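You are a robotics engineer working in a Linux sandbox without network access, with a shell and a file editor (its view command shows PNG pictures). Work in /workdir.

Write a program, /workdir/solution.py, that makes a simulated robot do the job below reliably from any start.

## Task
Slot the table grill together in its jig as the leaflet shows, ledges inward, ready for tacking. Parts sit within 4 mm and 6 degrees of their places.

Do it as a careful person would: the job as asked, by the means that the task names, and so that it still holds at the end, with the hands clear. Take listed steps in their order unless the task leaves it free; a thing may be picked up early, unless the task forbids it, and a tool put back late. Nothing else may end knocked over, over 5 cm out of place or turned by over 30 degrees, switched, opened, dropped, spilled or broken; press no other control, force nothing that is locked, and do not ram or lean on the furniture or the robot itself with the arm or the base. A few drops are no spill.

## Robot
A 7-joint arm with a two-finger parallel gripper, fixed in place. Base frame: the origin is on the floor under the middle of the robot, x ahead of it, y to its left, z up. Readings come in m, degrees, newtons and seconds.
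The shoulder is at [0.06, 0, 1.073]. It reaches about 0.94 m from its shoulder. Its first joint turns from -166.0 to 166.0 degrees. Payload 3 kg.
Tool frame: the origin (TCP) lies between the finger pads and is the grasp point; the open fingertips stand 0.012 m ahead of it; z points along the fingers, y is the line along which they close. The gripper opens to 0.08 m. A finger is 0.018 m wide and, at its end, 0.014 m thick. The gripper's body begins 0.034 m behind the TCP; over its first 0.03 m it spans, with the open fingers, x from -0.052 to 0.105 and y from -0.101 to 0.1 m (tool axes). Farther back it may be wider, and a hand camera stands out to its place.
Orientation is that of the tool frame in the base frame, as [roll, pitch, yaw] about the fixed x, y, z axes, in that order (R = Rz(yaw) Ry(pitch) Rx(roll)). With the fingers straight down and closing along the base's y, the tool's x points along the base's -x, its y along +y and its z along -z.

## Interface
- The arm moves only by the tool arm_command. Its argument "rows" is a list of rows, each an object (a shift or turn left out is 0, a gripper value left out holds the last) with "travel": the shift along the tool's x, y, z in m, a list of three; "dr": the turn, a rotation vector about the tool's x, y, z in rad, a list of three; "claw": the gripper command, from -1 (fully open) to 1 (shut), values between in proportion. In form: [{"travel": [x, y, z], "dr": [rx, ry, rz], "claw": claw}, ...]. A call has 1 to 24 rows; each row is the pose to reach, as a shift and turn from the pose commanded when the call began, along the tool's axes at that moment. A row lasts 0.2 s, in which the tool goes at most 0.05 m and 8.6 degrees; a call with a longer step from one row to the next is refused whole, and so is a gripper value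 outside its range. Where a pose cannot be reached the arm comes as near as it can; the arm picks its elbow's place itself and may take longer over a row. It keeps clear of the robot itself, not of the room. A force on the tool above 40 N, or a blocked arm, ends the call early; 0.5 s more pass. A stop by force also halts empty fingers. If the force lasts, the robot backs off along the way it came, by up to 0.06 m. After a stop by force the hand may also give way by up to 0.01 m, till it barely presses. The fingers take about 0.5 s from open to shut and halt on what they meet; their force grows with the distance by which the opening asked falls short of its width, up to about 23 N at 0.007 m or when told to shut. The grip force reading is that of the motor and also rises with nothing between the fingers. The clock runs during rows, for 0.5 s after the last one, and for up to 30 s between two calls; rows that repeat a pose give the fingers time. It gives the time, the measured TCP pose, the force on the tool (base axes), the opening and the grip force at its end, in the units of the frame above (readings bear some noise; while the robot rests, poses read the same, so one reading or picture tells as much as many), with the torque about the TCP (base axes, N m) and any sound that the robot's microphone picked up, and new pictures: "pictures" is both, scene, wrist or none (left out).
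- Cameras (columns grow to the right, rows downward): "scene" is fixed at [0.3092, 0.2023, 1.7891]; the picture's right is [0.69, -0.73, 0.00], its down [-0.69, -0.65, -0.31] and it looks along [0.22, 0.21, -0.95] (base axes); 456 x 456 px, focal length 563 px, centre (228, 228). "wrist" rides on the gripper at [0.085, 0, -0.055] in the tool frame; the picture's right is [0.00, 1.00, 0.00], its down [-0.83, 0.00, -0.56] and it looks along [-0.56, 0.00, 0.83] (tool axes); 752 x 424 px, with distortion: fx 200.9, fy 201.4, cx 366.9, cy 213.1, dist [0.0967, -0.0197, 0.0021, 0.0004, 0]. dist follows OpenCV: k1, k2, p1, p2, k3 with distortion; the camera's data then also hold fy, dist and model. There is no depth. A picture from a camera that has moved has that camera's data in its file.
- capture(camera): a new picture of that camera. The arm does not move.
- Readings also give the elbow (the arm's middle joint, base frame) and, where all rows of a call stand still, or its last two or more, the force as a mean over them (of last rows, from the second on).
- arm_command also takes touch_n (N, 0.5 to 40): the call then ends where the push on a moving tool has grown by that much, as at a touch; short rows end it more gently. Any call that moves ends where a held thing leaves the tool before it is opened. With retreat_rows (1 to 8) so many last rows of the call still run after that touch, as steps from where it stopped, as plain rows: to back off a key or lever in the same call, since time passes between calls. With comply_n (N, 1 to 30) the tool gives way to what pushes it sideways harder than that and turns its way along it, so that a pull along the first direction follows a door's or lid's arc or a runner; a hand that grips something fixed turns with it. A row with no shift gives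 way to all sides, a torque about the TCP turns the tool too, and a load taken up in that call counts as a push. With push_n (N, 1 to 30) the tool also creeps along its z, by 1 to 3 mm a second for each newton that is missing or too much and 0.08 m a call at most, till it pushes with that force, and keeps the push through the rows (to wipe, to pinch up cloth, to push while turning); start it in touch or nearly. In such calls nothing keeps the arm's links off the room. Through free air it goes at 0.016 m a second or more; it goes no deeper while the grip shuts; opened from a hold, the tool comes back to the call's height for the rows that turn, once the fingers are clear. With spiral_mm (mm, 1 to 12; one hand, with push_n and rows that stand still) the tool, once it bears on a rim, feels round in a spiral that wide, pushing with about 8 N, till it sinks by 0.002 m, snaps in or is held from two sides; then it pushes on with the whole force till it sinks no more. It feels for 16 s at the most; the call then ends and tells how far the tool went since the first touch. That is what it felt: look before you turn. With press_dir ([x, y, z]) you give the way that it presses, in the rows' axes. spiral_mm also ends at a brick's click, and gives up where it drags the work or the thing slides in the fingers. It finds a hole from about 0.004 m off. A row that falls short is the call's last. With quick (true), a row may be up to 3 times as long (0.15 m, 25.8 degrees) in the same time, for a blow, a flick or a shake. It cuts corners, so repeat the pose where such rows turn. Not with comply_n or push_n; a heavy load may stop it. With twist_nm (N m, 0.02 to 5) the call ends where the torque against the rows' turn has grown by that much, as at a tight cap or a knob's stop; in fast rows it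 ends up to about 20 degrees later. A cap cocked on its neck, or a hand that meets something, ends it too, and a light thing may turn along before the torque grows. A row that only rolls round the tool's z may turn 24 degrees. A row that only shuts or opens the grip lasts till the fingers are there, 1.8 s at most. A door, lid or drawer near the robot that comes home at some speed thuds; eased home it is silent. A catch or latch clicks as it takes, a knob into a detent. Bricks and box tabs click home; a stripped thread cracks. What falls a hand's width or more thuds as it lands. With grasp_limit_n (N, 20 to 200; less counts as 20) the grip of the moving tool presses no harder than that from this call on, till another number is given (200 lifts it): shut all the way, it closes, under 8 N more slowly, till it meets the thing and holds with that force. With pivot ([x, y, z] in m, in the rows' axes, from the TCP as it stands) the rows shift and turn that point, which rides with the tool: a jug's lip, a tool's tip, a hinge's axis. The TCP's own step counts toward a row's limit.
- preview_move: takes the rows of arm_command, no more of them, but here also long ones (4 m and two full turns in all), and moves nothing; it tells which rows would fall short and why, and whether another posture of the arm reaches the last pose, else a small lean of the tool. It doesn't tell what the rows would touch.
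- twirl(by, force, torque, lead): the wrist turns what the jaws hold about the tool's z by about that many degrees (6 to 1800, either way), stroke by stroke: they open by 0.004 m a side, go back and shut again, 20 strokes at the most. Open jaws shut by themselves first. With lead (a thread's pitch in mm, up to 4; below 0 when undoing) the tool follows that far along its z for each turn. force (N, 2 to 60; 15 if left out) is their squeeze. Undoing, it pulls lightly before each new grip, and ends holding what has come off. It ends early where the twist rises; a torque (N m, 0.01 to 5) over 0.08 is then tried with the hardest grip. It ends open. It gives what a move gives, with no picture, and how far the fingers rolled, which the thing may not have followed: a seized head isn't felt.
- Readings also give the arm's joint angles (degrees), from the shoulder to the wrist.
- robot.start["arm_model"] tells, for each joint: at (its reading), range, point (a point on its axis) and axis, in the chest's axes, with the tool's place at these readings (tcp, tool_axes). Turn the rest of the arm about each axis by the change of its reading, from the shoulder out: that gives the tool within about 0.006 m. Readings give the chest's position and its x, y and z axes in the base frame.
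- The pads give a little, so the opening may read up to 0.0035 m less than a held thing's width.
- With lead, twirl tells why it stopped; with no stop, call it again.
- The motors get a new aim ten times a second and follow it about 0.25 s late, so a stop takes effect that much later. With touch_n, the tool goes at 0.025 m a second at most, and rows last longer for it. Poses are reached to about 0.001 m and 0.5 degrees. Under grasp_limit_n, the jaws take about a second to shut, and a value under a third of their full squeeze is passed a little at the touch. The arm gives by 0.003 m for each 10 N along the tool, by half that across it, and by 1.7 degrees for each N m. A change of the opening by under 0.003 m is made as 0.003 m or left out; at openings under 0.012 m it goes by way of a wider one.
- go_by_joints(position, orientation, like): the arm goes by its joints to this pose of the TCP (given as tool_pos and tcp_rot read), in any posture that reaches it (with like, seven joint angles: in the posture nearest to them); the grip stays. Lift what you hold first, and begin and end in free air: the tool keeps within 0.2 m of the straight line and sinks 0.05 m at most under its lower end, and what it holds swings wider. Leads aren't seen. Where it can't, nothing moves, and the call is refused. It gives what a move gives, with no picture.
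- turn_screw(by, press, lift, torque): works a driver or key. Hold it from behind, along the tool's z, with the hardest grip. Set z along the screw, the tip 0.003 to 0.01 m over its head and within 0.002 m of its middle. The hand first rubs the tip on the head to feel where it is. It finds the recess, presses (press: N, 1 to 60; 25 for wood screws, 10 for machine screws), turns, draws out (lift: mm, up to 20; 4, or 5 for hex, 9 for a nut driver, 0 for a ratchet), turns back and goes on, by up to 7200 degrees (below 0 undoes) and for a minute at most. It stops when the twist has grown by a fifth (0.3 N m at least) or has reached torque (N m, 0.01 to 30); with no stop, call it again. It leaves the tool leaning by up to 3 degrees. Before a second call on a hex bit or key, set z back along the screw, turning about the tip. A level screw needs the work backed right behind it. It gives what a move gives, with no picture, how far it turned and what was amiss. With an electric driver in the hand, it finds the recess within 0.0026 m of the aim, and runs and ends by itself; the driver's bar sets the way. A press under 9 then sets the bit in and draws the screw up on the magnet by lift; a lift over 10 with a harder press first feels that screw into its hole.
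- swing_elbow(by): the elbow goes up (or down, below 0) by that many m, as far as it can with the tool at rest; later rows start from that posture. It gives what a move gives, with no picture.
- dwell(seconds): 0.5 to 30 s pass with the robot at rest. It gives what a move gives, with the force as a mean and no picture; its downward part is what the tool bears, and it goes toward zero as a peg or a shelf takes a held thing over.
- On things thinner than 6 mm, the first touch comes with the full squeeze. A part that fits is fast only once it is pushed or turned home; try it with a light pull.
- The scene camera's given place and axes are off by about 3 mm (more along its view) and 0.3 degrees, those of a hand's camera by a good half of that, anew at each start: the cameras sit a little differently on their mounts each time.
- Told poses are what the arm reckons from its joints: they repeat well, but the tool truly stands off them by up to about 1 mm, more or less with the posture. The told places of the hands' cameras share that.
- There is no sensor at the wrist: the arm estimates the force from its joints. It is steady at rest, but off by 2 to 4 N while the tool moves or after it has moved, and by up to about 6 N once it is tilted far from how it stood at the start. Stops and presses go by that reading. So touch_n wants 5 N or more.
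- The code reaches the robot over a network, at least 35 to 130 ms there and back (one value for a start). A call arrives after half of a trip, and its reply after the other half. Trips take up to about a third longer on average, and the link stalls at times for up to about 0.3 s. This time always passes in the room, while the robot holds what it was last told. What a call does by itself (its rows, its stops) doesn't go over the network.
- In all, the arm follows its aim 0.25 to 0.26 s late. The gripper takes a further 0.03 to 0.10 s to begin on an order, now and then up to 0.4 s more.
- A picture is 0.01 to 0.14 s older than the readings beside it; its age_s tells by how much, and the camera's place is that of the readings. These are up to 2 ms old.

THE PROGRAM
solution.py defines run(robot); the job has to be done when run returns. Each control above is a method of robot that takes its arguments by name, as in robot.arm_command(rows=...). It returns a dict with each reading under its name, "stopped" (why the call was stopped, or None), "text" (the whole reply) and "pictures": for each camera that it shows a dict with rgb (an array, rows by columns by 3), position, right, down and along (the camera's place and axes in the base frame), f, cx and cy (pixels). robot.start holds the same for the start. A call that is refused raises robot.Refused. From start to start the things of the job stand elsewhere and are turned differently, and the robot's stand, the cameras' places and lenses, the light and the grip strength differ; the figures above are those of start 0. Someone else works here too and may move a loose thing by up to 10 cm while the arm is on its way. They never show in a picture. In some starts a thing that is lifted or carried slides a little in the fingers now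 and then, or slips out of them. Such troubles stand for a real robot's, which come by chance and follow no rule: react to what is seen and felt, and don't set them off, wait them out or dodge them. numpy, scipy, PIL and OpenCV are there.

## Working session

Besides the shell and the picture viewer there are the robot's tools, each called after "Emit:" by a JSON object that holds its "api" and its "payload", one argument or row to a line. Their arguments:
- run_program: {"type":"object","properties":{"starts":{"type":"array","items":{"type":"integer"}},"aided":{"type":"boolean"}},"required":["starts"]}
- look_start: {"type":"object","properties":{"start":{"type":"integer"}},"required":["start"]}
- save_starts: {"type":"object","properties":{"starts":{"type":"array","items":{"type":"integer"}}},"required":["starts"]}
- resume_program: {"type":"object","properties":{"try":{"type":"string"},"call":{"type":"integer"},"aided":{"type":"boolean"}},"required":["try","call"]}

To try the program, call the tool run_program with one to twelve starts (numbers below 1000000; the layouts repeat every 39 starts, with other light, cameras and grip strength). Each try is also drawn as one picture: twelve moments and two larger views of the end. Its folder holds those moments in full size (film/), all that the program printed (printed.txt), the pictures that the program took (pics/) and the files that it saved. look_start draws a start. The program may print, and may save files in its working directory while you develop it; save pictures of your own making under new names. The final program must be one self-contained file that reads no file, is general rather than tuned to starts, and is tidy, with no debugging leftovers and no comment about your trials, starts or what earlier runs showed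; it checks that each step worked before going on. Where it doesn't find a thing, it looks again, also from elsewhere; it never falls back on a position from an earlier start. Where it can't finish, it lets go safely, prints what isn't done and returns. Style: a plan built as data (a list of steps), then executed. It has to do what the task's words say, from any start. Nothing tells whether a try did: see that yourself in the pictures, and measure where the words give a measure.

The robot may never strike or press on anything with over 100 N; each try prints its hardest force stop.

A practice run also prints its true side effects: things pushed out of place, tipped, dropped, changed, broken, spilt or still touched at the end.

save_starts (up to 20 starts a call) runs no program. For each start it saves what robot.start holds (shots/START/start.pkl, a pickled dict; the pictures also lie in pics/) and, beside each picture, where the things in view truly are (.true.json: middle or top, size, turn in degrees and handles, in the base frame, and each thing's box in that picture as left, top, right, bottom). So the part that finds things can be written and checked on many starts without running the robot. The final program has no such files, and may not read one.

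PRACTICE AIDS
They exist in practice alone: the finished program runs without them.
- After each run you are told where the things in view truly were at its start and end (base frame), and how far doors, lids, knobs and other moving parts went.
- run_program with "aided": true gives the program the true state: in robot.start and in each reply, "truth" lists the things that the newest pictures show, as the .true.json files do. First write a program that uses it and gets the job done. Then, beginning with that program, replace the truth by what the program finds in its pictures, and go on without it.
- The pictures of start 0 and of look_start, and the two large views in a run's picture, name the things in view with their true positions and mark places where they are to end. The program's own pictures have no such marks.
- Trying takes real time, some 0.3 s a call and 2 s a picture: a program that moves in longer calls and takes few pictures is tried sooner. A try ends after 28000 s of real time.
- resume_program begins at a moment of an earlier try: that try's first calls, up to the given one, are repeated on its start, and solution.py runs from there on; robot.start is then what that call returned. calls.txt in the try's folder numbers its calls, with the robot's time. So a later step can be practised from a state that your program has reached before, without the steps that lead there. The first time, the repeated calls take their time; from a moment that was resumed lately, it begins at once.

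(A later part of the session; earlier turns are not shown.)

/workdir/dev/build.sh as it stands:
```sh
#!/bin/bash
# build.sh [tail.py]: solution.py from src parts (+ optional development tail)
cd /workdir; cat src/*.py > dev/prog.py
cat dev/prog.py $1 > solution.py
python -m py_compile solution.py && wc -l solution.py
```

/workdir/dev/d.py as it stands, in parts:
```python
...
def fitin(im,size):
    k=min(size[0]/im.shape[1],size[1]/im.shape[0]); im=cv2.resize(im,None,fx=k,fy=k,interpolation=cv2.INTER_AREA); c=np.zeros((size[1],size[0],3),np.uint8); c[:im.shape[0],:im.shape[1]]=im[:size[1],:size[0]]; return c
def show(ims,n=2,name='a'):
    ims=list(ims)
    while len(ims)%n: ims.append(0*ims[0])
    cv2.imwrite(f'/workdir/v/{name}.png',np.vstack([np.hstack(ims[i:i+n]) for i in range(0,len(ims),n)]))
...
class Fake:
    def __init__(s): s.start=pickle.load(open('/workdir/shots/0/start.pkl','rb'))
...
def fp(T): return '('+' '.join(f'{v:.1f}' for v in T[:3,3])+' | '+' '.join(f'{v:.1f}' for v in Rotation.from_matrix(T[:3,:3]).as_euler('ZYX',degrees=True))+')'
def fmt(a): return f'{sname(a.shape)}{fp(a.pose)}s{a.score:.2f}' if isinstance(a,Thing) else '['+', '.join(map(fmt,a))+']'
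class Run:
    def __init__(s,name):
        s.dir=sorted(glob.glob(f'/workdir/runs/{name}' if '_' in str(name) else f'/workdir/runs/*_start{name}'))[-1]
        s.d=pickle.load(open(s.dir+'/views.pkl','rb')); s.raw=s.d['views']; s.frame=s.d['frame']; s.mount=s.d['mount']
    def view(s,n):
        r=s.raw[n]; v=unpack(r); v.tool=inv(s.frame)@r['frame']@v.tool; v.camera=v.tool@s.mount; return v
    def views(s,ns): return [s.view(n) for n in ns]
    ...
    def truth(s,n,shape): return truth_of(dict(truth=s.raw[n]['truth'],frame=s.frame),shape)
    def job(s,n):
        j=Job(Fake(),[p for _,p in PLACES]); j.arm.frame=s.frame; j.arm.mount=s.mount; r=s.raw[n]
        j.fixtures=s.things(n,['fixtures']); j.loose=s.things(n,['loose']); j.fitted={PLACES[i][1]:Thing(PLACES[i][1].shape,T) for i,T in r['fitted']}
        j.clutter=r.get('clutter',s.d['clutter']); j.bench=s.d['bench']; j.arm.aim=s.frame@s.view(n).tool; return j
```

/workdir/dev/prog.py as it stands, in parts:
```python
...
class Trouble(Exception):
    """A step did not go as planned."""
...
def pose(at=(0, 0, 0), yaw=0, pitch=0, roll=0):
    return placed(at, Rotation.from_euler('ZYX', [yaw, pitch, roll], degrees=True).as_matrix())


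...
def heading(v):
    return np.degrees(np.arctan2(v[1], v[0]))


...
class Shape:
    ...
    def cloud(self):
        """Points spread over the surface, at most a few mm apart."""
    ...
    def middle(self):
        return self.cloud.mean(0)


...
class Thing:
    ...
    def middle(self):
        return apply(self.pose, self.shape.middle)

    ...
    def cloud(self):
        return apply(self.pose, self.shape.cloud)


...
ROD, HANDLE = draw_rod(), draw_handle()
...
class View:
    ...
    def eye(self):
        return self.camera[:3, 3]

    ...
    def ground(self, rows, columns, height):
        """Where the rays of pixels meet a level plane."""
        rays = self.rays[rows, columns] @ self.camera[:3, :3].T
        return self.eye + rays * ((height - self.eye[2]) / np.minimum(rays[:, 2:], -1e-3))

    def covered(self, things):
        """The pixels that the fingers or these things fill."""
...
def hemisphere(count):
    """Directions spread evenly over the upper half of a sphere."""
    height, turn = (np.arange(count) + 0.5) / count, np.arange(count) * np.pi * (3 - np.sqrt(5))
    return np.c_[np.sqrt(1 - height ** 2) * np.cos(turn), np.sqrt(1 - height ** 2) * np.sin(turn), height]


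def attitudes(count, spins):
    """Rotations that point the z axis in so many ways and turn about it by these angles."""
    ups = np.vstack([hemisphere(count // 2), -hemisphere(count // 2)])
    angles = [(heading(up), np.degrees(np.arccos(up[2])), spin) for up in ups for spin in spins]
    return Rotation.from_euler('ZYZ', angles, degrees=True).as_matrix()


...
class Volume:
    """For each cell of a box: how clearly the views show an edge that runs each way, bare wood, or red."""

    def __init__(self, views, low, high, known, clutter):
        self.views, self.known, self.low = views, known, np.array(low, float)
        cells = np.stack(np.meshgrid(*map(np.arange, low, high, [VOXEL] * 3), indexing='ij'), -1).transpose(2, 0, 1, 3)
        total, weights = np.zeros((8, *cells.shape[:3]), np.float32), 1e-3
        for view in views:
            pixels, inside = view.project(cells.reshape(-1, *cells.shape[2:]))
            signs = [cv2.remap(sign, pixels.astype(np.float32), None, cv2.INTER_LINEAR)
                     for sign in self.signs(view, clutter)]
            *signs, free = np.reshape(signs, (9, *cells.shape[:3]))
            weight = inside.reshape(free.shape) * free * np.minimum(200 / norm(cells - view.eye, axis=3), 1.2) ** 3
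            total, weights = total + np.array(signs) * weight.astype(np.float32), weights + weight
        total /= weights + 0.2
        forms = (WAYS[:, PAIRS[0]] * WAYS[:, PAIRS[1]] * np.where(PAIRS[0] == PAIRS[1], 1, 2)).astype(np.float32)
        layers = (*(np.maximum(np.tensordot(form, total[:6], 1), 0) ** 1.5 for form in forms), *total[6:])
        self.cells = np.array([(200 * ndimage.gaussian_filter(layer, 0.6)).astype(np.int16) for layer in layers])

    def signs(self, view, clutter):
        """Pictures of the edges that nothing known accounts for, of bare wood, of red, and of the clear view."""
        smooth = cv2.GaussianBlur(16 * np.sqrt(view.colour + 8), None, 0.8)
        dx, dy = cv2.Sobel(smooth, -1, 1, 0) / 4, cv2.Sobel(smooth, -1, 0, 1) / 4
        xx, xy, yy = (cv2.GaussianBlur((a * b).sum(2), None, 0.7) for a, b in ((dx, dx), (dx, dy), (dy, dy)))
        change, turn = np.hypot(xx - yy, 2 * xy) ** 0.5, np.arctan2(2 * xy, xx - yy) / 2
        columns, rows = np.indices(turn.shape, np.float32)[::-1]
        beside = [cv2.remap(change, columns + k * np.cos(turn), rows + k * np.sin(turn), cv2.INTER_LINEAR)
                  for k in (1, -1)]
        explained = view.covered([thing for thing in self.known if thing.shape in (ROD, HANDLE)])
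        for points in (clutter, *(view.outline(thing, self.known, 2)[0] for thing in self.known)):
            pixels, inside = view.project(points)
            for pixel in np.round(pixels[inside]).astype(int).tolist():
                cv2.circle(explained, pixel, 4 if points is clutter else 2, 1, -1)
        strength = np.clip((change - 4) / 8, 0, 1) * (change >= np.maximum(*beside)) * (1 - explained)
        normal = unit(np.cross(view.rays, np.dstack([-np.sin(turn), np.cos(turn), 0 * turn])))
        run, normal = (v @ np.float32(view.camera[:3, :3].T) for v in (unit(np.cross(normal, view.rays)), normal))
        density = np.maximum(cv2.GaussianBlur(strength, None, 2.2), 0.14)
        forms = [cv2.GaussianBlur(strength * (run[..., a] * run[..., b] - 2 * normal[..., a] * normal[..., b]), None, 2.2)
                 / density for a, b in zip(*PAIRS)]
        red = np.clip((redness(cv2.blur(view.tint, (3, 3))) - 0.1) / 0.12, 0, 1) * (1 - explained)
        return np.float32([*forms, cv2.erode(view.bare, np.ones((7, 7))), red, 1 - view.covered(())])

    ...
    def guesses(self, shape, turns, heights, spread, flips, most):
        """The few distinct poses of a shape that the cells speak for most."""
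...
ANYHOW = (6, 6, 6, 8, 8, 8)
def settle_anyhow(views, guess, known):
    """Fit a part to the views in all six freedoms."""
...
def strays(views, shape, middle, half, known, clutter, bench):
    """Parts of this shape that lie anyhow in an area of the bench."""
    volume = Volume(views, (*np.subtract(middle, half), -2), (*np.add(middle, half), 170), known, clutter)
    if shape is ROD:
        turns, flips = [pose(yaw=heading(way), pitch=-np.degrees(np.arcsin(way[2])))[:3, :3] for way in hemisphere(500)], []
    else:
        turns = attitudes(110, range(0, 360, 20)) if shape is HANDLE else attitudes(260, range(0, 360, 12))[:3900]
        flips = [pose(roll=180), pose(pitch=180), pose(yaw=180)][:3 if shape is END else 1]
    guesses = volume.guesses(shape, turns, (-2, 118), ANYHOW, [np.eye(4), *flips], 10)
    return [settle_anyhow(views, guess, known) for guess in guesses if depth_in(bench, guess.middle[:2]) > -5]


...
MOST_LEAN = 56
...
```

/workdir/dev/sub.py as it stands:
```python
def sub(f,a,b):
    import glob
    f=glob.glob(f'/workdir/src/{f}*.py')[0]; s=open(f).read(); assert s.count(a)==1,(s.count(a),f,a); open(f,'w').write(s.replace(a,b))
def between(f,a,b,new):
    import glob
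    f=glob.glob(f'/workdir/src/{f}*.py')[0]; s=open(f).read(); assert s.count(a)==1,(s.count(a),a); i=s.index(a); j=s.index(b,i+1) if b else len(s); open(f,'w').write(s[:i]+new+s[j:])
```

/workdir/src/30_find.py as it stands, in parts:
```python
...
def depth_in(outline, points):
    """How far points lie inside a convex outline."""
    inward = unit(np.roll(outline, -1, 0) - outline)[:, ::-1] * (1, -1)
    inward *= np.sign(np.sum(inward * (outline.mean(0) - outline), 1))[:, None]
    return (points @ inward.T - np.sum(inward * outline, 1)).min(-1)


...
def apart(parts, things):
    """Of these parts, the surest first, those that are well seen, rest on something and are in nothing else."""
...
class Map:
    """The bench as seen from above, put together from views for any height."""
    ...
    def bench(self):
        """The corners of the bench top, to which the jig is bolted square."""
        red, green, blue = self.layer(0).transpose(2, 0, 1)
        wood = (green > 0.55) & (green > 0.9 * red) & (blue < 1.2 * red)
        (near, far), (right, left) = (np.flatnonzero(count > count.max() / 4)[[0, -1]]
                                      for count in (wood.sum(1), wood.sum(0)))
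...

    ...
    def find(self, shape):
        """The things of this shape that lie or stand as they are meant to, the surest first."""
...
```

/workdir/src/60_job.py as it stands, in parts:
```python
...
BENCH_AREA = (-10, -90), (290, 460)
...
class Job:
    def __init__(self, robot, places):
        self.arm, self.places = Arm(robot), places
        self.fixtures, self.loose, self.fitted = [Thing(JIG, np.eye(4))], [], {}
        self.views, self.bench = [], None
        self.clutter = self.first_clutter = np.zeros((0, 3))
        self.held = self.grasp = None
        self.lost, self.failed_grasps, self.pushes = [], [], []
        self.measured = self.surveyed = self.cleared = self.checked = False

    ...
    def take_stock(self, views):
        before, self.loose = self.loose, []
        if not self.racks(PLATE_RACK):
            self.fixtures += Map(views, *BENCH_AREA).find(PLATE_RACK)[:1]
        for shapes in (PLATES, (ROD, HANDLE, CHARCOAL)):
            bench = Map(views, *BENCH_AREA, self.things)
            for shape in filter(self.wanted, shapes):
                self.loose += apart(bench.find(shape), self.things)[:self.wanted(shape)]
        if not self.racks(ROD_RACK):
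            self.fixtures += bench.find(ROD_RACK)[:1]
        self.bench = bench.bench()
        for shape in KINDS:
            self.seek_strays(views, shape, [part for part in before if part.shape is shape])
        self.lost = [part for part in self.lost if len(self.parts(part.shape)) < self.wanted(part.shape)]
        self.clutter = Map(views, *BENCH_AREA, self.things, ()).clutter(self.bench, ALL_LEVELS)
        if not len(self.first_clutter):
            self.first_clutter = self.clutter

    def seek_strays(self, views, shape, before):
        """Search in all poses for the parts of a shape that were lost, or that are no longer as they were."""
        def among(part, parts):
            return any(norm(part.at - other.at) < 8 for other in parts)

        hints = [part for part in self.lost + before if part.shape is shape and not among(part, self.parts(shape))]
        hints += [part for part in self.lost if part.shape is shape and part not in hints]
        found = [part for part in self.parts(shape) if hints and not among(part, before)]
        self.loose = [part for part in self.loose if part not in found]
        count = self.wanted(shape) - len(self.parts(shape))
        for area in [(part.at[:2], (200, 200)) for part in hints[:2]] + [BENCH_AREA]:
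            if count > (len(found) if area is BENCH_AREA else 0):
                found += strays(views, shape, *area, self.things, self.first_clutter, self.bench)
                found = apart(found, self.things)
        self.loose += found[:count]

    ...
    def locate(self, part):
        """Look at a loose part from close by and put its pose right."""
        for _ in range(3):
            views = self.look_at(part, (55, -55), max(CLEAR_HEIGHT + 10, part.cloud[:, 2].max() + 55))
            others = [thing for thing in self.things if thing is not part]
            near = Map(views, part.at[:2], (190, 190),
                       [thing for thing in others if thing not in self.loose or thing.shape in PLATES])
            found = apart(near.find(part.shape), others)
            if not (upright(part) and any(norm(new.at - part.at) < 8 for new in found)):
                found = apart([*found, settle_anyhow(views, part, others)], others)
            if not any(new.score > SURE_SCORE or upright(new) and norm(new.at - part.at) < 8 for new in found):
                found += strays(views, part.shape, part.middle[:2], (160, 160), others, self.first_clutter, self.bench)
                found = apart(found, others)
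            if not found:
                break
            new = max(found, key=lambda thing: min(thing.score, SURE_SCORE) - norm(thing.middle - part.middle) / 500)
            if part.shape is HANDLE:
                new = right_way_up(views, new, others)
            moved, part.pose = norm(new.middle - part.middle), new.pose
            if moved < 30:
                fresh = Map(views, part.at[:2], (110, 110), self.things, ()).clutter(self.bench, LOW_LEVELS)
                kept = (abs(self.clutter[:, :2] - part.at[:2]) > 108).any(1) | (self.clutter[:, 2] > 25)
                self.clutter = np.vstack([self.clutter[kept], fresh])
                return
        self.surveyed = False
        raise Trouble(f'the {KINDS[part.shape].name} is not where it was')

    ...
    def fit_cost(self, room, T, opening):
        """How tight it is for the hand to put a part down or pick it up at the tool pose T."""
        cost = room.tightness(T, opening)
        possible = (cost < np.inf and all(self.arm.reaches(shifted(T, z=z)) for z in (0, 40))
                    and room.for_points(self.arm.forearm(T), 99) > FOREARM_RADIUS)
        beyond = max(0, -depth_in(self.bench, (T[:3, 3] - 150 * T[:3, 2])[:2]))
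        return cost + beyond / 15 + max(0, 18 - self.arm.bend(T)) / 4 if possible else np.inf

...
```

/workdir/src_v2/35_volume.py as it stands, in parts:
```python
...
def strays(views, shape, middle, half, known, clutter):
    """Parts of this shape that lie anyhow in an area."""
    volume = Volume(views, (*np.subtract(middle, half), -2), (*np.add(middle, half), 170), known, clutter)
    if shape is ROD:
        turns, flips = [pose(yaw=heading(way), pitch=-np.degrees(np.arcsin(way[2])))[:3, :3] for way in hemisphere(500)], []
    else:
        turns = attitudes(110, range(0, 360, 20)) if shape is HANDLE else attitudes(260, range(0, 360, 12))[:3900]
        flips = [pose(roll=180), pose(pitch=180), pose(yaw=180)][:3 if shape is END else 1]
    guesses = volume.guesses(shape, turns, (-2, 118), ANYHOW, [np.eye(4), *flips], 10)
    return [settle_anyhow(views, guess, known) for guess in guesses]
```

```bash
cd /workdir; sed -n 1,247p src/30_find.py
```

```text
# ---------------------------------------------------------------- finding things

BENCH_HEIGHT = 740


def guess_jig(view):
    """The jig's rough pose in the base frame from its four yellow blocks, or None."""
    red, green, blue = cv2.GaussianBlur(view.rgb.astype(np.float32), None, 0.8).transpose(2, 0, 1) + 4
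    yellow = (green > 1.9 * blue) & (green > 0.6 * red) & (green < 1.1 * red) & (green > 25)
    rows, columns = np.nonzero(yellow)
    if len(rows) < 50:
        return None
    points = view.ground(rows, columns, BENCH_HEIGHT + 18)[:, :2]
    cells = np.round(points[norm(points, axis=1) < 1000] / 3).astype(int) + 340
    plan = np.zeros((680, 680), np.uint8)
    plan[cells[:, 1], cells[:, 0]] = 1
    plan = cv2.morphologyEx(plan, cv2.MORPH_CLOSE, np.ones((5, 5)))
    stats, middles = cv2.connectedComponentsWithStats(plan)[2:]
    blocks = (middles[(stats[:, 4] > 35) & (stats[:, 4] < 300)] - 340) * 3
    corners = np.array(list(itertools.product((70, -70), (80, -80))), float)
    best, least = None, 30
    for a, b in itertools.permutations(blocks, 2):
        T = pose(np.r_[(a + b) / 2, BENCH_HEIGHT], heading(a - b) - heading(corners[0]))
        misses = norm(apply(T, np.c_[corners, np.zeros(4)])[:, None, :2] - blocks, axis=2).min(1)
        if misses.sum() < least and T[:2, 0] @ T[:2, 3] > 0:
            best, least = T, misses.sum()
    return best


CELL = 1.5
GLINT_HEIGHT = 2.0
RACK_FLOOR = 6
LEAST_SCORE, SURE_SCORE = 0.17, 0.55
CARD_SLOPE, CARD_WIDTH = 2.8, 250
LOW_LEVELS = [(2, 0), (8, 22)]
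ALL_LEVELS = LOW_LEVELS + [(36, 46), (50, 62), (85, 270)]
ON_BENCH = (8, 8, 0.3, 0.3, 0.3, 5)
STANDING = (8, 5, 1, 3, 1, 3)


def mean(layer, length, width=CELL, x=0, y=0):
    """Means over a box of this length and width that lies (x, y) off each cell."""
    odd = [2 * int(size / CELL / 2) + 1 for size in (width, length)]
    return np.roll(cv2.blur(layer, odd), (-round(x / CELL), -round(y / CELL)), (0, 1))


def bar(layer, length, width, full):
    """How well a light bar of this size along x stands out from both its sides, all along it."""
    smooth = mean(layer, 12)
    sides = [np.min([mean(smooth, CELL, y=side * (width / 2 + k)) for k in (1, 2.5, 4)], 0) for side in (1, -1)]
    ridge = np.clip((mean(smooth, CELL, width / 2) - 1.3 * np.maximum(np.maximum(*sides), 0)) / full, -0.3, 1)
    thirds = [mean(ridge, length / 3, x=k * length / 3) for k in (-1, 0, 1)]
    return (np.mean(thirds, 0) + np.min(thirds, 0)) / 2


def steel(layer):
    return layer[..., 2] - layer[..., 0]


def redness(layer):
    return 1 - (layer[..., 1] + 0.05) / (layer[..., 0] + 0.05)


def depth_in(outline, points):
    """How far points lie inside a convex outline."""
    inward = unit(np.roll(outline, -1, 0) - outline)[:, ::-1] * (1, -1)
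    inward *= np.sign(np.sum(inward * (outline.mean(0) - outline), 1))[:, None]
    return (points @ inward.T - np.sum(inward * outline, 1)).min(-1)


def footprint(points):
    return cv2.convexHull(np.float32(points[:, :2]))[:, 0]


def solidity(views, thing):
    """The share of a thing's surface at which no view shows bare wood."""
    points = thing.cloud[::11]
    through = np.zeros(len(points), bool)
    for view in views:
        pixels, inside = view.project(points)
        columns, rows = np.round(pixels[inside]).astype(int).T
        through[inside] |= cv2.erode(view.bare, np.ones((5, 5)))[rows, columns] > 0
    return 1 - through.mean()


def trace_rod(views, T, others, slack=20):
    """Fit a rod by its light body, for its glints would mislead a fit by single edges."""
    along, across = span(99, 1.5), span(13, 0.5)
    body = abs(along) < 70
    masks = [view.covered([thing for thing in others if thing.shape in (ROD, HANDLE)]) for view in views]
    for reach in (5, 4, 3, 2):
        normal, pull = np.diag([1, 0.05, 0.05, 100, 0.05, 0.05]), np.zeros(6)
        profile, cover = np.zeros(len(along)), np.full(len(along), 1e-3)
        for view, mask in zip(views, masks):
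            axis = apply(T, np.outer(along, (1, 0, 0)))
            side = unit(np.cross(T[:3, 0], T[:3, 3] - view.eye))
            pixels, inside = view.project(axis[:, None] + across[:, None] * side)
            pixels = pixels.astype(np.float32)
            inside = (inside & (cv2.remap(mask, pixels, None, cv2.INTER_NEAREST) == 0))[:, 10:-10].all(1)
            for plate in (thing for thing in others if thing.shape in (*PLATES, CHARCOAL)):
                inside &= ~hidden(axis + 6 * unit(view.eye - axis), view.eye, plate.mesh)
            tint = cv2.remap(view.tint, pixels, None, cv2.INTER_LINEAR)
            strip = np.sqrt(np.clip(steel(tint), 0.03, 0.8))
            rise = np.roll(strip, -3, 1) - np.roll(strip, 3, 1)
            left, right = np.roll(rise, 10, 1), -np.roll(rise, -10, 1)
            sharpness = inside * (150 / norm(axis - view.eye, axis=1)) ** 2
            ridge = np.minimum(strip[:, 26] - strip[:, 10:17].min(1), strip[:, 26] - strip[:, 36:43].min(1))
            profile, cover = profile + sharpness * np.clip(ridge / 0.2, 0, 1), cover + sharpness
            for piece in np.array_split(np.flatnonzero(body), 7):
                if inside[piece].all():
                    match = np.sqrt(np.maximum(left[piece].mean(0), 0) * np.maximum(right[piece].mean(0), 0))
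                    match = (match * (abs(across) <= reach)) ** 4
                    weight = min(match.max() ** 0.25 / 0.2, 1) * sharpness[piece].mean()
                    row = screw(axis[piece].mean(0)[None], side[None], T)[0]
                    normal += weight * np.outer(row, row)
                    pull += weight * row * (match @ across) / (match.sum() + 1e-12)
        step = np.linalg.solve(normal, pull)
        seen = profile / cover
        shifts = span(slack, 0.25)
        evidence = (seen - np.median(seen[body]) / 2) * (cover > 0.05)
        fits = np.clip((75 - abs(along - shifts[:, None])) / 3 + 0.5, 0, 1) @ evidence
        step[0] = shifts[np.argmax(fits - 0.01 * abs(shifts))]
        T = T @ nudge(step)
    T = shifted(level_rod(T), z=-GLINT_HEIGHT * (len(views) > 1))
    T = shifted(T, z=max(0, 5 - T[2, 3] + 75 * abs(T[2, 0])))
    return Thing(ROD, centre_rod(views, T, others, 9 if slack else 6), seen[body].mean())


def shading(view, T, along):
    """Points across a rod on its side toward the camera, their pixels and colours, and which rows are in view."""
    turn, facing = np.radians(span(45, 7.5)), unit(apply(inv(T), view.eye) * (0, 1, 1))
    ring = 5 * (np.outer(np.cos(turn), facing) + np.outer(np.sin(turn), np.cross((1, 0, 0), facing)))
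    points = apply(T, np.outer(along, (1, 0, 0))[:, None] + ring)
    pixels, inside = view.project(points)
    colours = np.sqrt(cv2.remap(view.colour, pixels.astype(np.float32), None, cv2.INTER_LINEAR) + 5)
    return points, pixels, colours, inside.all(1)


def centre_rod(views, T, others=(), reach=9):
    """Put a rod right along its axis, by where the shading of its body stops at either end."""
    along, shifts = np.arange(62 - reach, 82 + reach, 0.25), span(reach, 0.25)
    total = -1e-3 * abs(shifts)
    for view, end in itertools.product(views, (1, -1)):
        points, pixels, strip, inside = shading(view, T, end * along)
        sight = unit(apply(inv(T), view.eye) - (75 * end, 0, 0))
        if abs(sight[0]) > 0.75 or not inside[along < 79].all() or any(
                hidden(points[::8, 6], view.eye, thing.mesh).any() for thing in (view.fingers, *others)):
            continue
        differs = norm(strip - strip[along < 72 - reach].mean(0), axis=2).mean(1)
        contrast = differs[along > 76].mean()
        on_rod = np.clip(1 - differs / (0.45 * contrast), -1, 0.5) * inside
        weight = (norm(pixels[-1, 6] - pixels[0, 6]) / np.ptp(along)) ** 2 * min(contrast / 2.5, 1)
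        total += weight * np.interp(74.3 + end * shifts, along, np.cumsum(on_rod))
    return T @ pose((shifts[np.argmax(total)], 0, 0))


def rod_slide(view, T):
    """Roughly how far a held rod has slid, by the first break in its shading on the way out from the fingers."""
    relative, shifts = inv(view.tool) @ T, span(45, 0.5)
    along = np.sign(relative[0, 0]) * (74.3 + shifts)
    strip, inside = shading(view, T, along)[2:]
    inside &= apply(relative, np.outer(along, (1, 0, 0)))[:, 0] > 18
    smooth = ndimage.uniform_filter1d(strip, 8, 0)
    step = norm(np.roll(smooth, -5, 0) - np.roll(smooth, 5, 0), axis=2).mean(1)
    step *= ndimage.minimum_filter1d(inside, 18, mode='constant')
    earlier = np.r_[np.zeros(12), np.maximum.accumulate(step)[:-12]]
    best = np.argmax(step - np.maximum(earlier, 0.8 * inside) - 0.015 * abs(shifts))
    return np.sign(relative[0, 0]) * shifts[best] if inside[abs(shifts) < 8].all() else 0


def level_rod(T):
    """The same rod with its y axis level."""
    return pose(T[:3, 3], heading(T[:3, 0]), -np.degrees(np.arcsin(T[2, 0])))


def nearest_views(views, point, count):
    return sorted((view for view in views if view.project(point)[1]), key=lambda view: norm(view.eye - point))[:count]


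def upright(part):
    return part.pose[2, 2] > 0.99


def apart(parts, things):
    """Of these parts, the surest first, those that are well seen, rest on something and are in nothing else."""
    kept = []
    for part in sorted(parts, key=lambda part: -part.score):
        tree = cKDTree(np.vstack([thing.cloud for thing in (*things, *kept)]))
        gaps, gaps_lifted = (tree.query(part.cloud[::3] + (0, 0, lift))[0] for lift in (0, 2.5))
        twin = any(other.shape is part.shape and cKDTree(other.cloud).query(part.cloud[::9])[0].mean() < 5
                   for other in (*things, *kept))
        sunk = part.cloud[:, 2].min() < -4 or min(np.mean(gaps < 1.5), np.mean(gaps_lifted < 1.5)) > 0.2
        rests = part.cloud[:, 2].min() < 30 or gaps.min() < 5
        least = 0.5 if part.shape is ROD else LEAST_SCORE if upright(part) else 0.42
        if part.score > least and rests and not twin and not sunk:
            kept.append(part)
    return kept


def slits(rack):
    """The poses of plates that stand in the rack."""
    return [rack.pose @ pose((0, y, RACK_FLOOR)) for y in SLITS]


class Map:
    """The bench as seen from above, put together from views for any height."""

    def __init__(self, views, middle, half, known=(), see_through=FIXTURES):
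        self.views, self.known, self.layers = views, known, {}
        self.cells = np.dstack(np.meshgrid(*(m + span(h, CELL) for m, h in zip(middle, half)), indexing='ij'))
        self.masks = [view.covered([thing for thing in known if thing.shape not in see_through]) for view in views]

    def samples(self, height):
        """For each view the pixels of the cells at this height, and how much the view counts there."""
        points = np.dstack([self.cells, np.full(self.cells.shape[:2], height)])
        for view, mask in zip(self.views, self.masks):
            pixels, inside = view.project(points)
            pixels = pixels.astype(np.float32)
            inside &= cv2.remap(mask, pixels, None, cv2.INTER_NEAREST) == 0
            sharpness = (200 * (view.eye[2] - height) / np.sum((points - view.eye) ** 2, 2)) ** 4
            yield view, pixels, (inside * sharpness).astype(np.float32)

    def layer(self, height):
        if height not in self.layers:
            total, weights = np.float32(1e-6), np.float32(1e-6)
            for view, pixels, weight in self.samples(height):
                total = total + cv2.remap(view.tint, pixels, None, cv2.INTER_LINEAR) * weight[..., None]
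                weights = weights + weight
            self.layers[height] = total / weights[..., None]
        return self.layers[height]

    def sightings(self, height):
        """The cells at this height through which some view sees bare wood, and those where one sees else."""
        bare = other = False
        for view, pixels, weight in self.samples(height):
            wood = cv2.remap(view.bare, pixels, None, cv2.INTER_NEAREST) > 0
            bare, other = bare | wood & (weight > 0.002), other | ~wood & (weight > 0.0002)
        return bare, other

    def bench(self):
        """The corners of the bench top, to which the jig is bolted square."""
        red, green, blue = self.layer(0).transpose(2, 0, 1)
        wood = (green > 0.55) & (green > 0.9 * red) & (blue < 1.2 * red)
        (near, far), (right, left) = (np.flatnonzero(count > count.max() / 4)[[0, -1]]
                                      for count in (wood.sum(1), wood.sum(0)))
        return self.cells[[near, near, far, far], [right, left, left, right]]
```

```bash
cd /workdir/dev; awk '$1>=870 && $1<=937' ../runs/027_start60/log.txt | grep ' look ' | cut -c1-100 | awk '{print $4,$5,$6,$7,$9,$10}' | tr '\n' ';'; echo;  awk '$1>=929 && $1<=1027' ../runs/027_start59/log.txt | grep ' look ' | cut -c1-100 | awk '{print $4,$5,$6,$7,$9,$10}' | tr '\n' ';'
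```

```text
103 tool(-0.1 30.2 174.6 179.9 -0.1;104 tool(0.2 -29.6 174.7 179.9 -0.1;105 tool(-120.1 -14.8 165.1 0.3 10.2;106 tool(-50.4 60.2 165.3 0.3 10.2;107 tool(19.3 -14.8 165.2 0.3 10.2;108 tool(-50.8 -89.4 164.2 0.3 10.2;109 tool(60.3 60.3 189.6 0.2 10.2;110 tool(60.4 -130.2 189.0 0.2 10.2;111 tool(30.3 -289.5 188.1 0.2 10.2;112 tool(-29.4 -420.6 190.6 0.1 10.0;113 tool(-139.4 -330.3 189.9 0.1 10.0;114 tool(-148.8 -90.3 189.2 0.1 10.0;115 tool(-150.5 160.0 189.4 -0.2 10.2;116 tool(-10.3 259.4 189.9 -0.2 10.2;117 tool(-40.9 59.4 189.5 -0.1 10.1;118 tool(-41.2 -80.3 189.2 -0.2 10.1;119 tool(-110.4 60.0 189.5 134.7 9.9;120 tool(-111.7 -200.0 188.9 134.7 9.9;
115 tool(-0.6 28.9 174.1 179.7 -0.0;116 tool(-0.8 -31.2 173.6 179.7 -0.0;117 tool(-130.0 157.6 164.8 -0.0 10.1;118 tool(-59.3 232.3 165.0 0.0 10.1;119 tool(9.8 156.8 164.2 -0.4 10.1;120 tool(-60.3 82.6 164.4 -0.4 10.1;121 tool(59.7 58.9 188.4 -0.4 10.1;122 tool(60.4 -130.1 190.2 0.1 10.0;123 tool(30.7 -289.7 190.2 0.1 10.0;124 tool(-28.8 -419.9 190.4 -0.0 0.4;125 tool(-139.0 -330.4 190.9 -0.1 10.0;126 tool(-150.1 -90.1 190.3 -0.1 10.1;127 tool(-150.2 160.4 190.2 -0.0 10.1;128 tool(-10.7 260.3 190.2 -0.0 10.1;129 tool(-40.2 59.9 190.6 -0.0 10.1;130 tool(-39.9 -80.4 189.7 -0.1 10.1;131 tool(-109.9 60.0 190.6 135.0 9.9;132 tool(-109.5 -200.3 190.3 135.0 9.9;133 tool(-228.0 284.3 145.7 179.9 0.0;134 tool(-246.8 331.2 145.7 87.3 0.3;!! Trouble there is place to;!! Trouble there is place to;!! Trouble there is place to;!! Trouble there is place to;!! Trouble there is place to;!! Trouble there is place to;!! Trouble there is place to;!! Trouble there is place to;!! Trouble there is place to;!! Trouble there is place to;!! Trouble there is place to;!! Trouble there is place to;!! Trouble there is place to;!! Trouble there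 is place to;!! Trouble there is place to;!! Trouble there is place to;!! Trouble there is place to;!! Trouble there is place to;!! Trouble there is place to;!! Trouble there is place to;!! Trouble there is place to;!! Trouble there is place to;!! Trouble there is place to;!! Trouble there is place to;!! Trouble there is place to;!! Trouble there is place to;!! Trouble there is place to;!! Trouble there is place to;!! Trouble there is place to;!! Trouble there is place to;!! Trouble there is place to;!! Trouble there is place to;!! Trouble there is place to;!! Trouble there is place to;!! Trouble there is place to;!! Trouble there is place to;
```

```bash
cd /workdir/dev; cat > b_.py <<'EOF'
from d import *
r=Run('027_start60'); ims=[fitin(cv2.convertScaleAbs(r.view(n).rgb[:,:,::-1],alpha=1.3),(752,424)) for n in (105,114,118,119)]
r=Run('027_start59'); ims+=[fitin(cv2.convertScaleAbs(r.view(n).rgb[:,:,::-1],alpha=1.3),(752,424)) for n in (117,127)]
show(ims)
EOF
python b_.py
```

```text
(no output)
```

View /workdir/v/a.png

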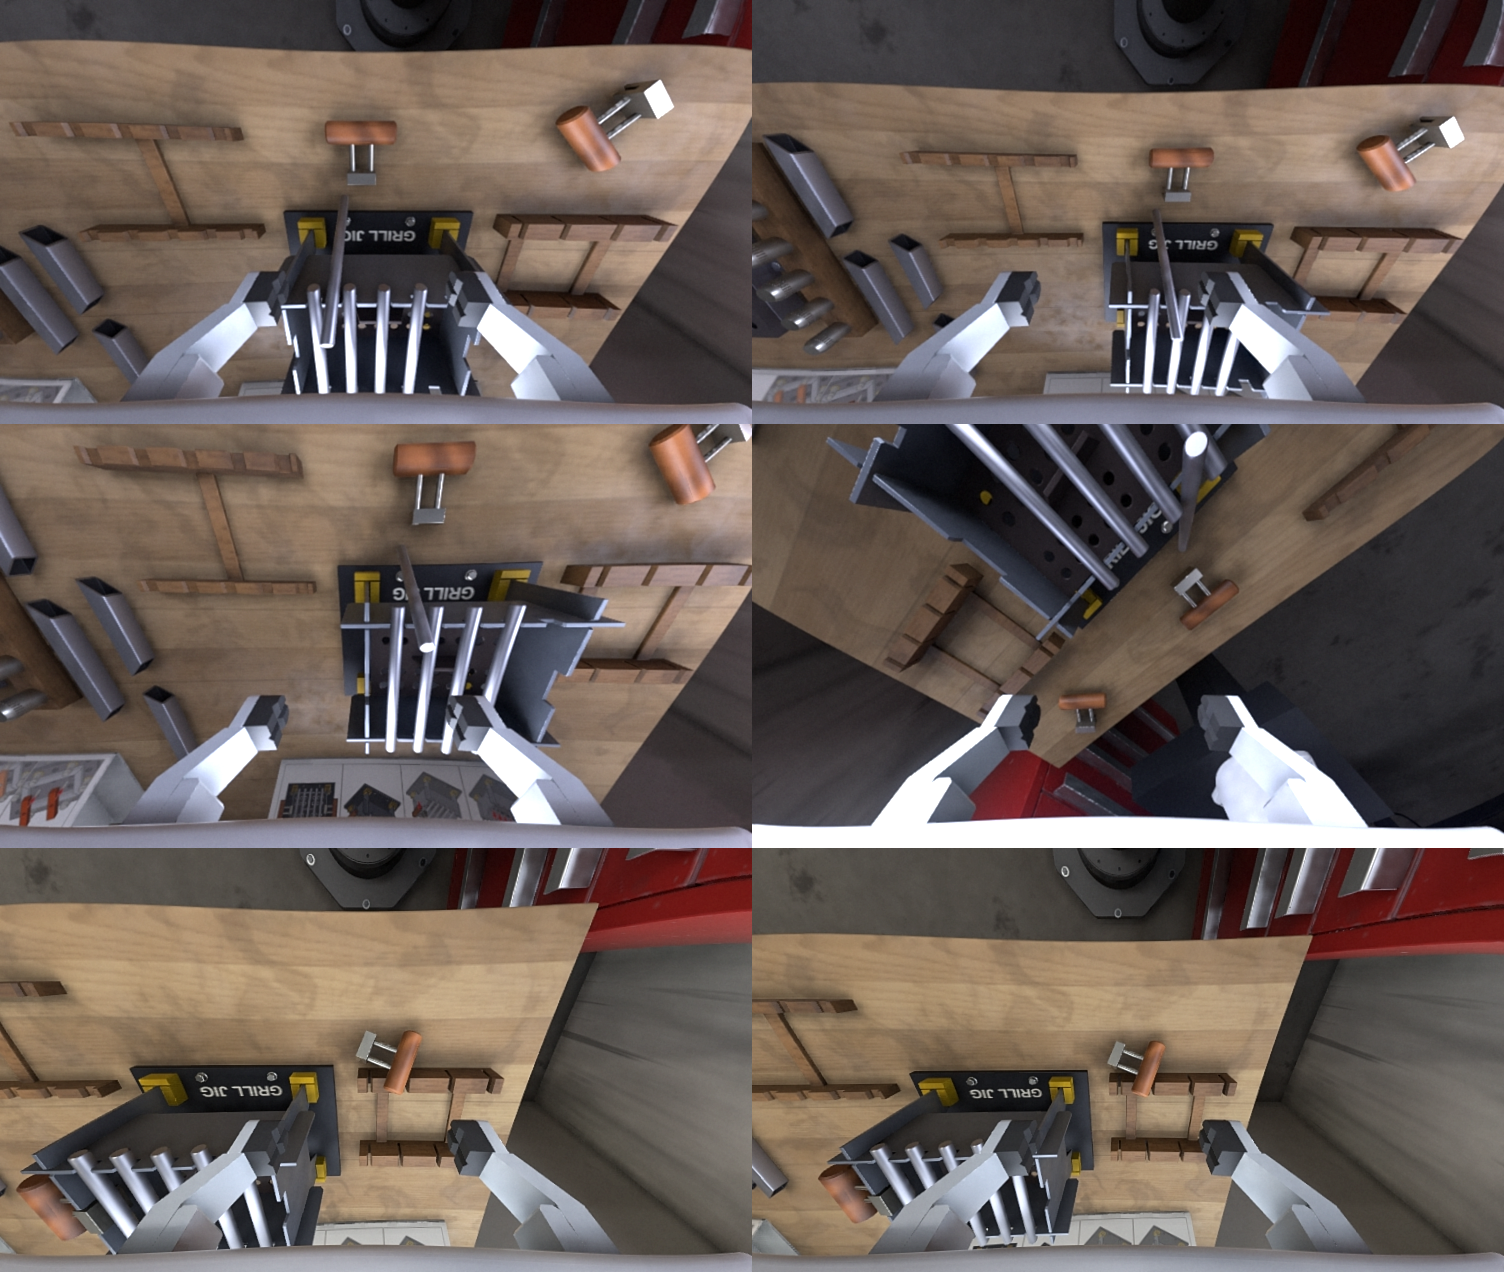

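```bash
cd /workdir/dev; awk '$1>=994 && $1<=996' ../runs/027_start59/log.txt | cut -c1-200; grep -A16 "^ 995.*take_stock" ../runs/027_start59/log.txt | grep HANDLE; sed -n 294,381p ../src/30_find.py; grep -n "def covered" -B2 -A16 ../src/20_views.py; grep -n "def ground" -A8 ../src/20_views.py
```

```text
 994.4 c445     . 11 tool(-109.4 -200.3 189.9 | 135.0 9.8 -0.1) F [0.3, 1.5, -0.6] gap 80.1 0.0N J [-22, 13, -15, 127, 4, 30, -176]
 995.2 c446  look 132 tool(-109.5 -200.3 190.3 | 135.0 9.9 0.0) gap 80.1
 995.2 c446   strays HANDLE [-69.8 158. ] [HANDLE(-249.7 262.6 138.7 | 95.6 43.0 94.0)s0.34, HANDLE(-253.4 280.4 123.0 | 90.0 34.5 89.5)s0.32, HANDLE(-229.5 283.1 121.3 | 92.9 33.9 -89.3)s0.30]
 995.2 c446  take_stock [v117, v118, v119, v120, v121, v122, v123, v124, v125, v126, v127, v128, v129, v130, v131, v132] -> None 
 995.2 c446 survey -> None  cpu 24
 995.2 c446 fit HANDLE(0.0 80.0 89.0 | 90.0 0.0 0.0)s0.00
 995.2 c446  take HANDLE(-281.0 316.3 0.1 | -92.9 0.0 -0.1)s0.23 HANDLE(0.0 80.0 89.0 | 90.0 0.0 0.0)s0.00
 995.2 c446   locate HANDLE(-281.0 316.3 0.1 | -92.9 0.0 -0.1)s0.23
              HANDLE(-0.1 -79.6 88.9 | -90.2 2.9 -0.2)s0.63
              HANDLE(-281.0 316.3 0.1 | -92.9 0.0 -0.1)s0.23 cpu 21
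    def settle(self, guesses, steps, spread):
        """The best fit around these guesses, marked down where bare wood shows through steel."""
        views = self.nearest(guesses[0].pose)
        guesses = [better for guess in guesses for better in search(views, guess, steps, self.known)]
        thing = best_fit(views, guesses, spread, self.known, reaches=(3, 2, 1.5))
        if thing.shape is not ROD_RACK:
            thing.score *= np.clip((solidity(views, thing) - 0.55) / 0.25, 0, 1)
        return thing

    def rods(self):
        rods = []
        for T in self.sweep(steel, lambda layer: bar(layer, 150, 10, 0.3), (5, 11, 17, 22), range(0, 180, 3),
                            0.22, (100, 9), 10):
            rod = trace_rod(self.nearest(T, 7), T, [*self.known, *rods])
            if rod.score > 0.5:
                rods.append(rod)
        return rods

    def handles(self):
        def feature(layer):
            return np.dstack([np.clip((redness(layer) - 0.1) / 0.12, 0, 1), np.clip(steel(layer) / 0.2, 0, 1)])

        def respond(layer):
            red, grey = layer[..., 0].copy(), layer[..., 1].copy()
            ends = mean(red, 14, 10, 44, 46) + mean(red, 14, 10, 44, -46)
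            return (mean(red, 16, 66, 44) - ends - mean(red, 6, 66, 25)) * (0.6 + 0.4 * mean(grey, 34, 26, 11))

        steps = lattice(span(6, 1.5), span(6, 1.5), rz=span(9, 3))
        poses = self.sweep(feature, respond, [14], range(0, 360, 6), 0.45, (110, 45), 4)
        return [self.settle([Thing(HANDLE, shifted(T, z=-14))], steps, ON_BENCH) for T in poses]

    def charcoal_plates(self):
        def respond(layer):
            rim = [mean(layer, 140, 6, y=side * 51) - mean(layer, 140, 6, y=side * 62) for side in (1, -1)]
            rim += [mean(layer, 6, 100, side * 71) - mean(layer, 6, 100, side * 82) for side in (1, -1)]
            return np.mean(rim, 0) * mean(layer, 130, 24)

        steps = lattice(span(4.5, 1.5), span(4.5, 1.5), rz=span(4, 1))
        poses = self.sweep(lambda layer: np.clip(steel(layer) / 0.2, 0, 1), respond, [3], range(0, 180, 4),
                           0.35, (90, 90), 2)
        return [self.settle([Thing(CHARCOAL, shifted(T, z=-3))], steps, ON_BENCH) for T in poses]

    def plate_racks(self):
        """The plate rack, found by the light top edge of a plate that stands in it."""
        plates = []
        for shape in (END, SIDE):
            length, height = np.ptp(shape.cloud, axis=0)[[0, 2]]
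            for T in self.sweep(steel, lambda layer: bar(layer, length, 3, 0.15), [RACK_FLOOR + height],
                                range(0, 180, 3), 0.15, (150, 15), 10):
                if solidity(self.nearest(T), Thing(shape, shifted(T, z=-height))) > 0.6:
                    plates.append(self.standing(shape, shifted(T, z=-height)))
        racks = []
        for plate in sorted(plates, key=lambda plate: -plate.score)[:1]:
            for slit in SLITS:
                guess = Thing(PLATE_RACK, pose(apply(plate.pose, (0, -slit, 0)) * (1, 1, 0), heading(plate.pose[:, 0])))
                guess.score = np.mean([max(self.standing(shape, T).score for shape in (END, SIDE)) for T in slits(guess)])
                racks.append(guess)
        return racks

    def standing(self, shape, T):
        steps = lattice(span(36, 1.5), span(3, 1.5), rz=span(1, 1))
        return self.settle([Thing(shape, T @ pose(yaw=turn)) for turn in (0, 180)[:1 + (shape is END)]], steps, STANDING)

    @cached_property
    def racked_plates(self):
        """For each slit of the rack the plate that fits there best."""
        return [max((self.standing(shape, T) for shape in (END, SIDE)), key=lambda plate: plate.score)
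                for rack in self.known if rack.shape is PLATE_RACK for T in slits(rack)]

    def rod_racks(self):
        def respond(layer):
            return np.minimum(*(mean(layer, 9, 175, x) - (mean(layer, 6, 175, x - 12) + mean(layer, 6, 175, x + 12)) / 2
                                for x in (55, -55)))

        steps = lattice(span(4.5, 1.5), span(15, 1.5), rz=span(2, 1))
        poses = self.sweep(lambda layer: np.clip(redness(layer) / 0.1, 0, 1), respond, [17], range(0, 180, 3),
                           0.2, (150, 150), 2)
        return [self.settle([Thing(ROD_RACK, shifted(T, z=-17))], steps, ON_BENCH) for T in poses]

    def find(self, shape):
        """The things of this shape that lie or stand as they are meant to, the surest first."""
        finders = {ROD: self.rods, HANDLE: self.handles, CHARCOAL: self.charcoal_plates, ROD_RACK: self.rod_racks,
                   PLATE_RACK: self.plate_racks}
        things = finders[shape]() if shape in finders else self.racked_plates
        return sorted((thing for thing in things if thing.shape is shape and thing.score > LEAST_SCORE),
                      key=lambda thing: -thing.score)


82-        return self.eye + rays * ((height - self.eye[2]) / np.minimum(rays[:, 2:], -1e-3))
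83-
84:    def covered(self, things):
85-        """The pixels that the fingers or these things fill."""
86-        mask = np.zeros(self.rgb.shape[:2], np.uint8)
87-        for thing in (self.fingers, *things):
88-            corners, inside = self.project(thing.mesh)
89-            for face in np.round(corners[inside.any(1)]).astype(np.int32):
90-                cv2.fillConvexPoly(mask, face, 1)
91-        return cv2.dilate(mask, np.ones((5, 5)))
92-
93-    def outline(self, thing, others=(), spacing=4):
94-        """Points and directions along the edges of a thing that this view shows."""
95-        lines = apply(thing.pose, thing.shape.lines(apply(inv(thing.pose), self.eye)))
96-        length = norm(np.diff(self.project(lines)[0], axis=1)[:, 0], axis=1)
97-        counts = np.where(length > 1.2, np.clip(np.round(length / spacing), 1, 80), 0).astype(int)
98-        lines = np.repeat(lines, counts, 0)
99-        along = np.concatenate([(np.arange(n) + 0.5) / max(n, 1) for n in counts])[:, None]
100-        points = lines[:, 0] + along * (lines[:, 1] - lines[:, 0])
79:    def ground(self, rows, columns, height):
80-        """Where the rays of pixels meet a level plane."""
81-        rays = self.rays[rows, columns] @ self.camera[:3, :3].T
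82-        return self.eye + rays * ((height - self.eye[2]) / np.minimum(rays[:, 2:], -1e-3))
83-
84-    def covered(self, things):
85-        """The pixels that the fingers or these things fill."""
86-        mask = np.zeros(self.rgb.shape[:2], np.uint8)
87-        for thing in (self.fingers, *things):
```

```bash
cd /workdir/dev; cat > a_.py <<'EOF'
from sub import *
sub('35',"def __init__(self, views, low, high, known, clutter):","def __init__(self, views, low, high, known, clutter, bench):")
sub('35',"for sign in self.signs(view, clutter)]","for sign in self.signs(view, clutter, bench)]")
sub('35',"def signs(self, view, clutter):","def signs(self, view, clutter, bench):")
sub('35',"""        explained = view.covered([thing for thing in self.known if thing.shape in (ROD, HANDLE)])
""","""        explained = view.covered([thing for thing in self.known if thing.shape in (ROD, HANDLE)])
        explained |= (depth_in(bench, view.ground(*np.indices(turn.shape).reshape(2, -1), 0)[:, :2]) < 8).reshape(turn.shape)
""")
sub('35',"(*np.add(middle, half), 170), known, clutter)","(*np.add(middle, half), 170), known, clutter, bench)")
sub('35',"""    return [settle_anyhow(views, guess, known) for guess in guesses if depth_in(bench, guess.middle[:2]) > -5]""",
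"""    return [settle_anyhow(views, guess, known) for guess in guesses]""")
sub('30',"def apart(parts, things):","def apart(parts, things, bench):")
sub('30',"rests = part.cloud[:, 2].min() < 30 or gaps.min() < 5","rests = (part.cloud[:, 2].min() < 30 or gaps.min() < 5) and depth_in(bench, part.middle[:2]) > -5")
sub('60',"""        before, self.loose = self.loose, []
        if not""","""        before, self.loose = self.loose, []
        self.bench = Map(views, *BENCH_AREA, self.things).bench()
        if not""")
sub('60',"""        self.bench = bench.bench()
""","")
sub('60',"apart(bench.find(shape), self.things)","apart(bench.find(shape), self.things, self.bench)")
sub('60',"found = apart(found, self.things)","found = apart(found, self.things, self.bench)")
sub('60',"apart(near.find(part.shape), others)","apart(near.find(part.shape), others, self.bench)")
sub('60',"settle_anyhow(views, part, others)], others)","settle_anyhow(views, part, others)], others, self.bench)")
sub('60',"found = apart(found, others)","found = apart(found, others, self.bench)")
sub('60',"""                return T
        raise Trouble('there is no place to look from')""","""                return T
        self.surveyed = False
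        raise Trouble('there is no place to look from')""")
sub('60',"""        possible = (cost < np.inf and all(""","""        possible = (cost < np.inf and -T[2, 2] > np.cos(np.radians(MOST_LEAN))
                    and all(""")
EOF
python a_.py; ./build.sh; cat > b_.py <<'EOF'
from d import *
for name,ns,shape,at in (('027_start59',range(117,133),HANDLE,(-69,158)),('027_start60',range(105,121),ROD,(-61,-15))):
    r=Run(name); j=r.job(ns[-1]); views=r.views(ns); j.loose=[t for t in j.loose if t.shape is not shape]; fc=r.raw[ns[-1]]['first_clutter']
    t=time.time(); vol=Volume(views,(*np.subtract(at,200),-2),(*np.add(at,200),170),j.things,fc,j.bench)
    turns,flips=([pose(yaw=heading(way), pitch=-np.degrees(np.arcsin(way[2])))[:3, :3] for way in hemisphere(500)],[]) if shape is ROD else (attitudes(110, range(0, 360, 20)),[pose(roll=180)])
    gs=vol.guesses(shape,turns,(-2,118),ANYHOW,[np.eye(4),*flips],10)
    for g in gs: print(fmt(g),'->',fmt(settle_anyhow(views,g,j.things)))
    print(time.time()-t,[fp(T) for T in r.truth(ns[0],shape)])
EOF
python b_.py
```

```text
2229 solution.py
HANDLE(-120.6 153.3 10.0 | 68.2 -8.3 -30.5)s48.72 -> HANDLE(-117.6 155.8 10.3 | 71.6 -11.3 -34.0)s0.56
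HANDLE(-133.4 155.3 30.6 | 67.6 -8.1 147.8)s48.34 -> HANDLE(-131.4 156.7 29.8 | 70.3 -9.4 146.2)s0.41
HANDLE(-109.1 160.6 -1.2 | 85.4 -28.2 -46.1)s41.18 -> HANDLE(-109.6 160.4 3.3 | 82.1 -24.4 -39.0)s0.24
HANDLE(-125.7 156.2 6.5 | 89.2 -33.7 127.0)s40.83 -> HANDLE(-121.5 156.4 13.3 | 87.5 -30.9 138.8)s0.22
HANDLE(-135.6 166.3 47.0 | 56.1 17.6 149.2)s36.91 -> HANDLE(-137.8 166.4 46.9 | 55.6 13.3 145.5)s0.17
HANDLE(-128.5 154.5 29.5 | 54.6 19.6 -32.9)s35.74 -> HANDLE(-129.0 155.5 29.7 | 55.3 13.1 -34.8)s0.32
HANDLE(-136.7 159.5 22.3 | 66.9 -12.0 116.4)s34.39 -> HANDLE(-134.1 157.5 29.9 | 70.7 -10.5 120.5)s0.23
HANDLE(-86.1 233.0 16.7 | -139.2 -14.3 -138.8)s34.20 -> HANDLE(-85.0 233.5 20.2 | -134.8 -22.5 -139.6)s0.11
HANDLE(-118.4 154.3 14.7 | 72.9 -10.7 -68.7)s34.14 -> HANDLE(-116.7 153.8 19.5 | 71.7 -10.1 -63.2)s0.16
HANDLE(-81.0 191.5 -3.7 | 151.0 -37.0 -95.3)s33.56 -> HANDLE(-83.7 192.7 -3.4 | 149.2 -41.6 -92.8)s0.19
14.863641500473022 ['(-125.6 154.8 12.0 | 72.0 -0.0 0.0)', '(-1.1 -81.5 88.0 | -90.0 0.0 -0.0)']
ROD(-150.9 -132.4 -0.2 | -89.7 0.4 -8.0)s26.74 -> ROD(-156.2 -142.7 5.2 | -89.9 -0.2 0.0)s0.02
ROD(-80.1 -39.3 81.1 | -1.7 -69.0 18.4)s11.19 -> ROD(-95.6 -38.1 67.4 | 5.8 -70.9 0.0)s0.65
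ROD(-81.4 -39.3 73.3 | -0.9 -69.2 2.9)s11.13 -> ROD(-95.2 -38.1 67.4 | 6.1 -71.0 0.0)s0.63
ROD(14.5 80.6 43.3 | -1.0 -55.4 -7.7)s10.40 -> ROD(38.7 82.1 78.2 | -0.8 -55.7 -0.0)s0.04
ROD(-72.9 -39.7 97.4 | -2.1 -67.9 19.0)s9.81 -> ROD(-84.9 -39.1 72.6 | -3.7 -67.1 0.0)s0.61
ROD(16.9 78.9 52.2 | 2.0 -52.5 -1.2)s9.66 -> ROD(28.8 81.0 67.5 | -2.8 -51.6 0.0)s0.15
ROD(10.0 80.3 65.6 | -0.7 -27.8 3.4)s9.57 -> ROD(76.1 80.2 98.6 | -2.4 -27.7 -0.0)s0.14
ROD(12.5 79.9 55.8 | 0.1 -44.9 -12.4)s9.45 -> ROD(22.7 81.7 64.8 | 2.9 -45.6 -0.0)s0.07
ROD(5.0 79.2 58.4 | 1.3 -35.1 2.6)s9.38 -> ROD(20.9 81.6 68.4 | 3.9 -35.8 0.0)s0.06
ROD(0.3 70.3 63.6 | 14.7 -20.0 -7.2)s8.91 -> ROD(-19.8 63.9 53.0 | 17.6 -20.2 0.0)s0.08
6.402647018432617 ['(-84.0 -41.3 71.5 | 179.9 0.0 0.0)', '(0.0 27.6 109.5 | 179.9 0.0 0.0)', '(1.0 -56.4 109.5 | -0.1 -0.0 -0.0)', '(-0.0 -28.4 109.5 | -0.1 -0.0 -0.0)', '(1.0 -1.4 109.5 | 179.9 0.0 0.0)']
```

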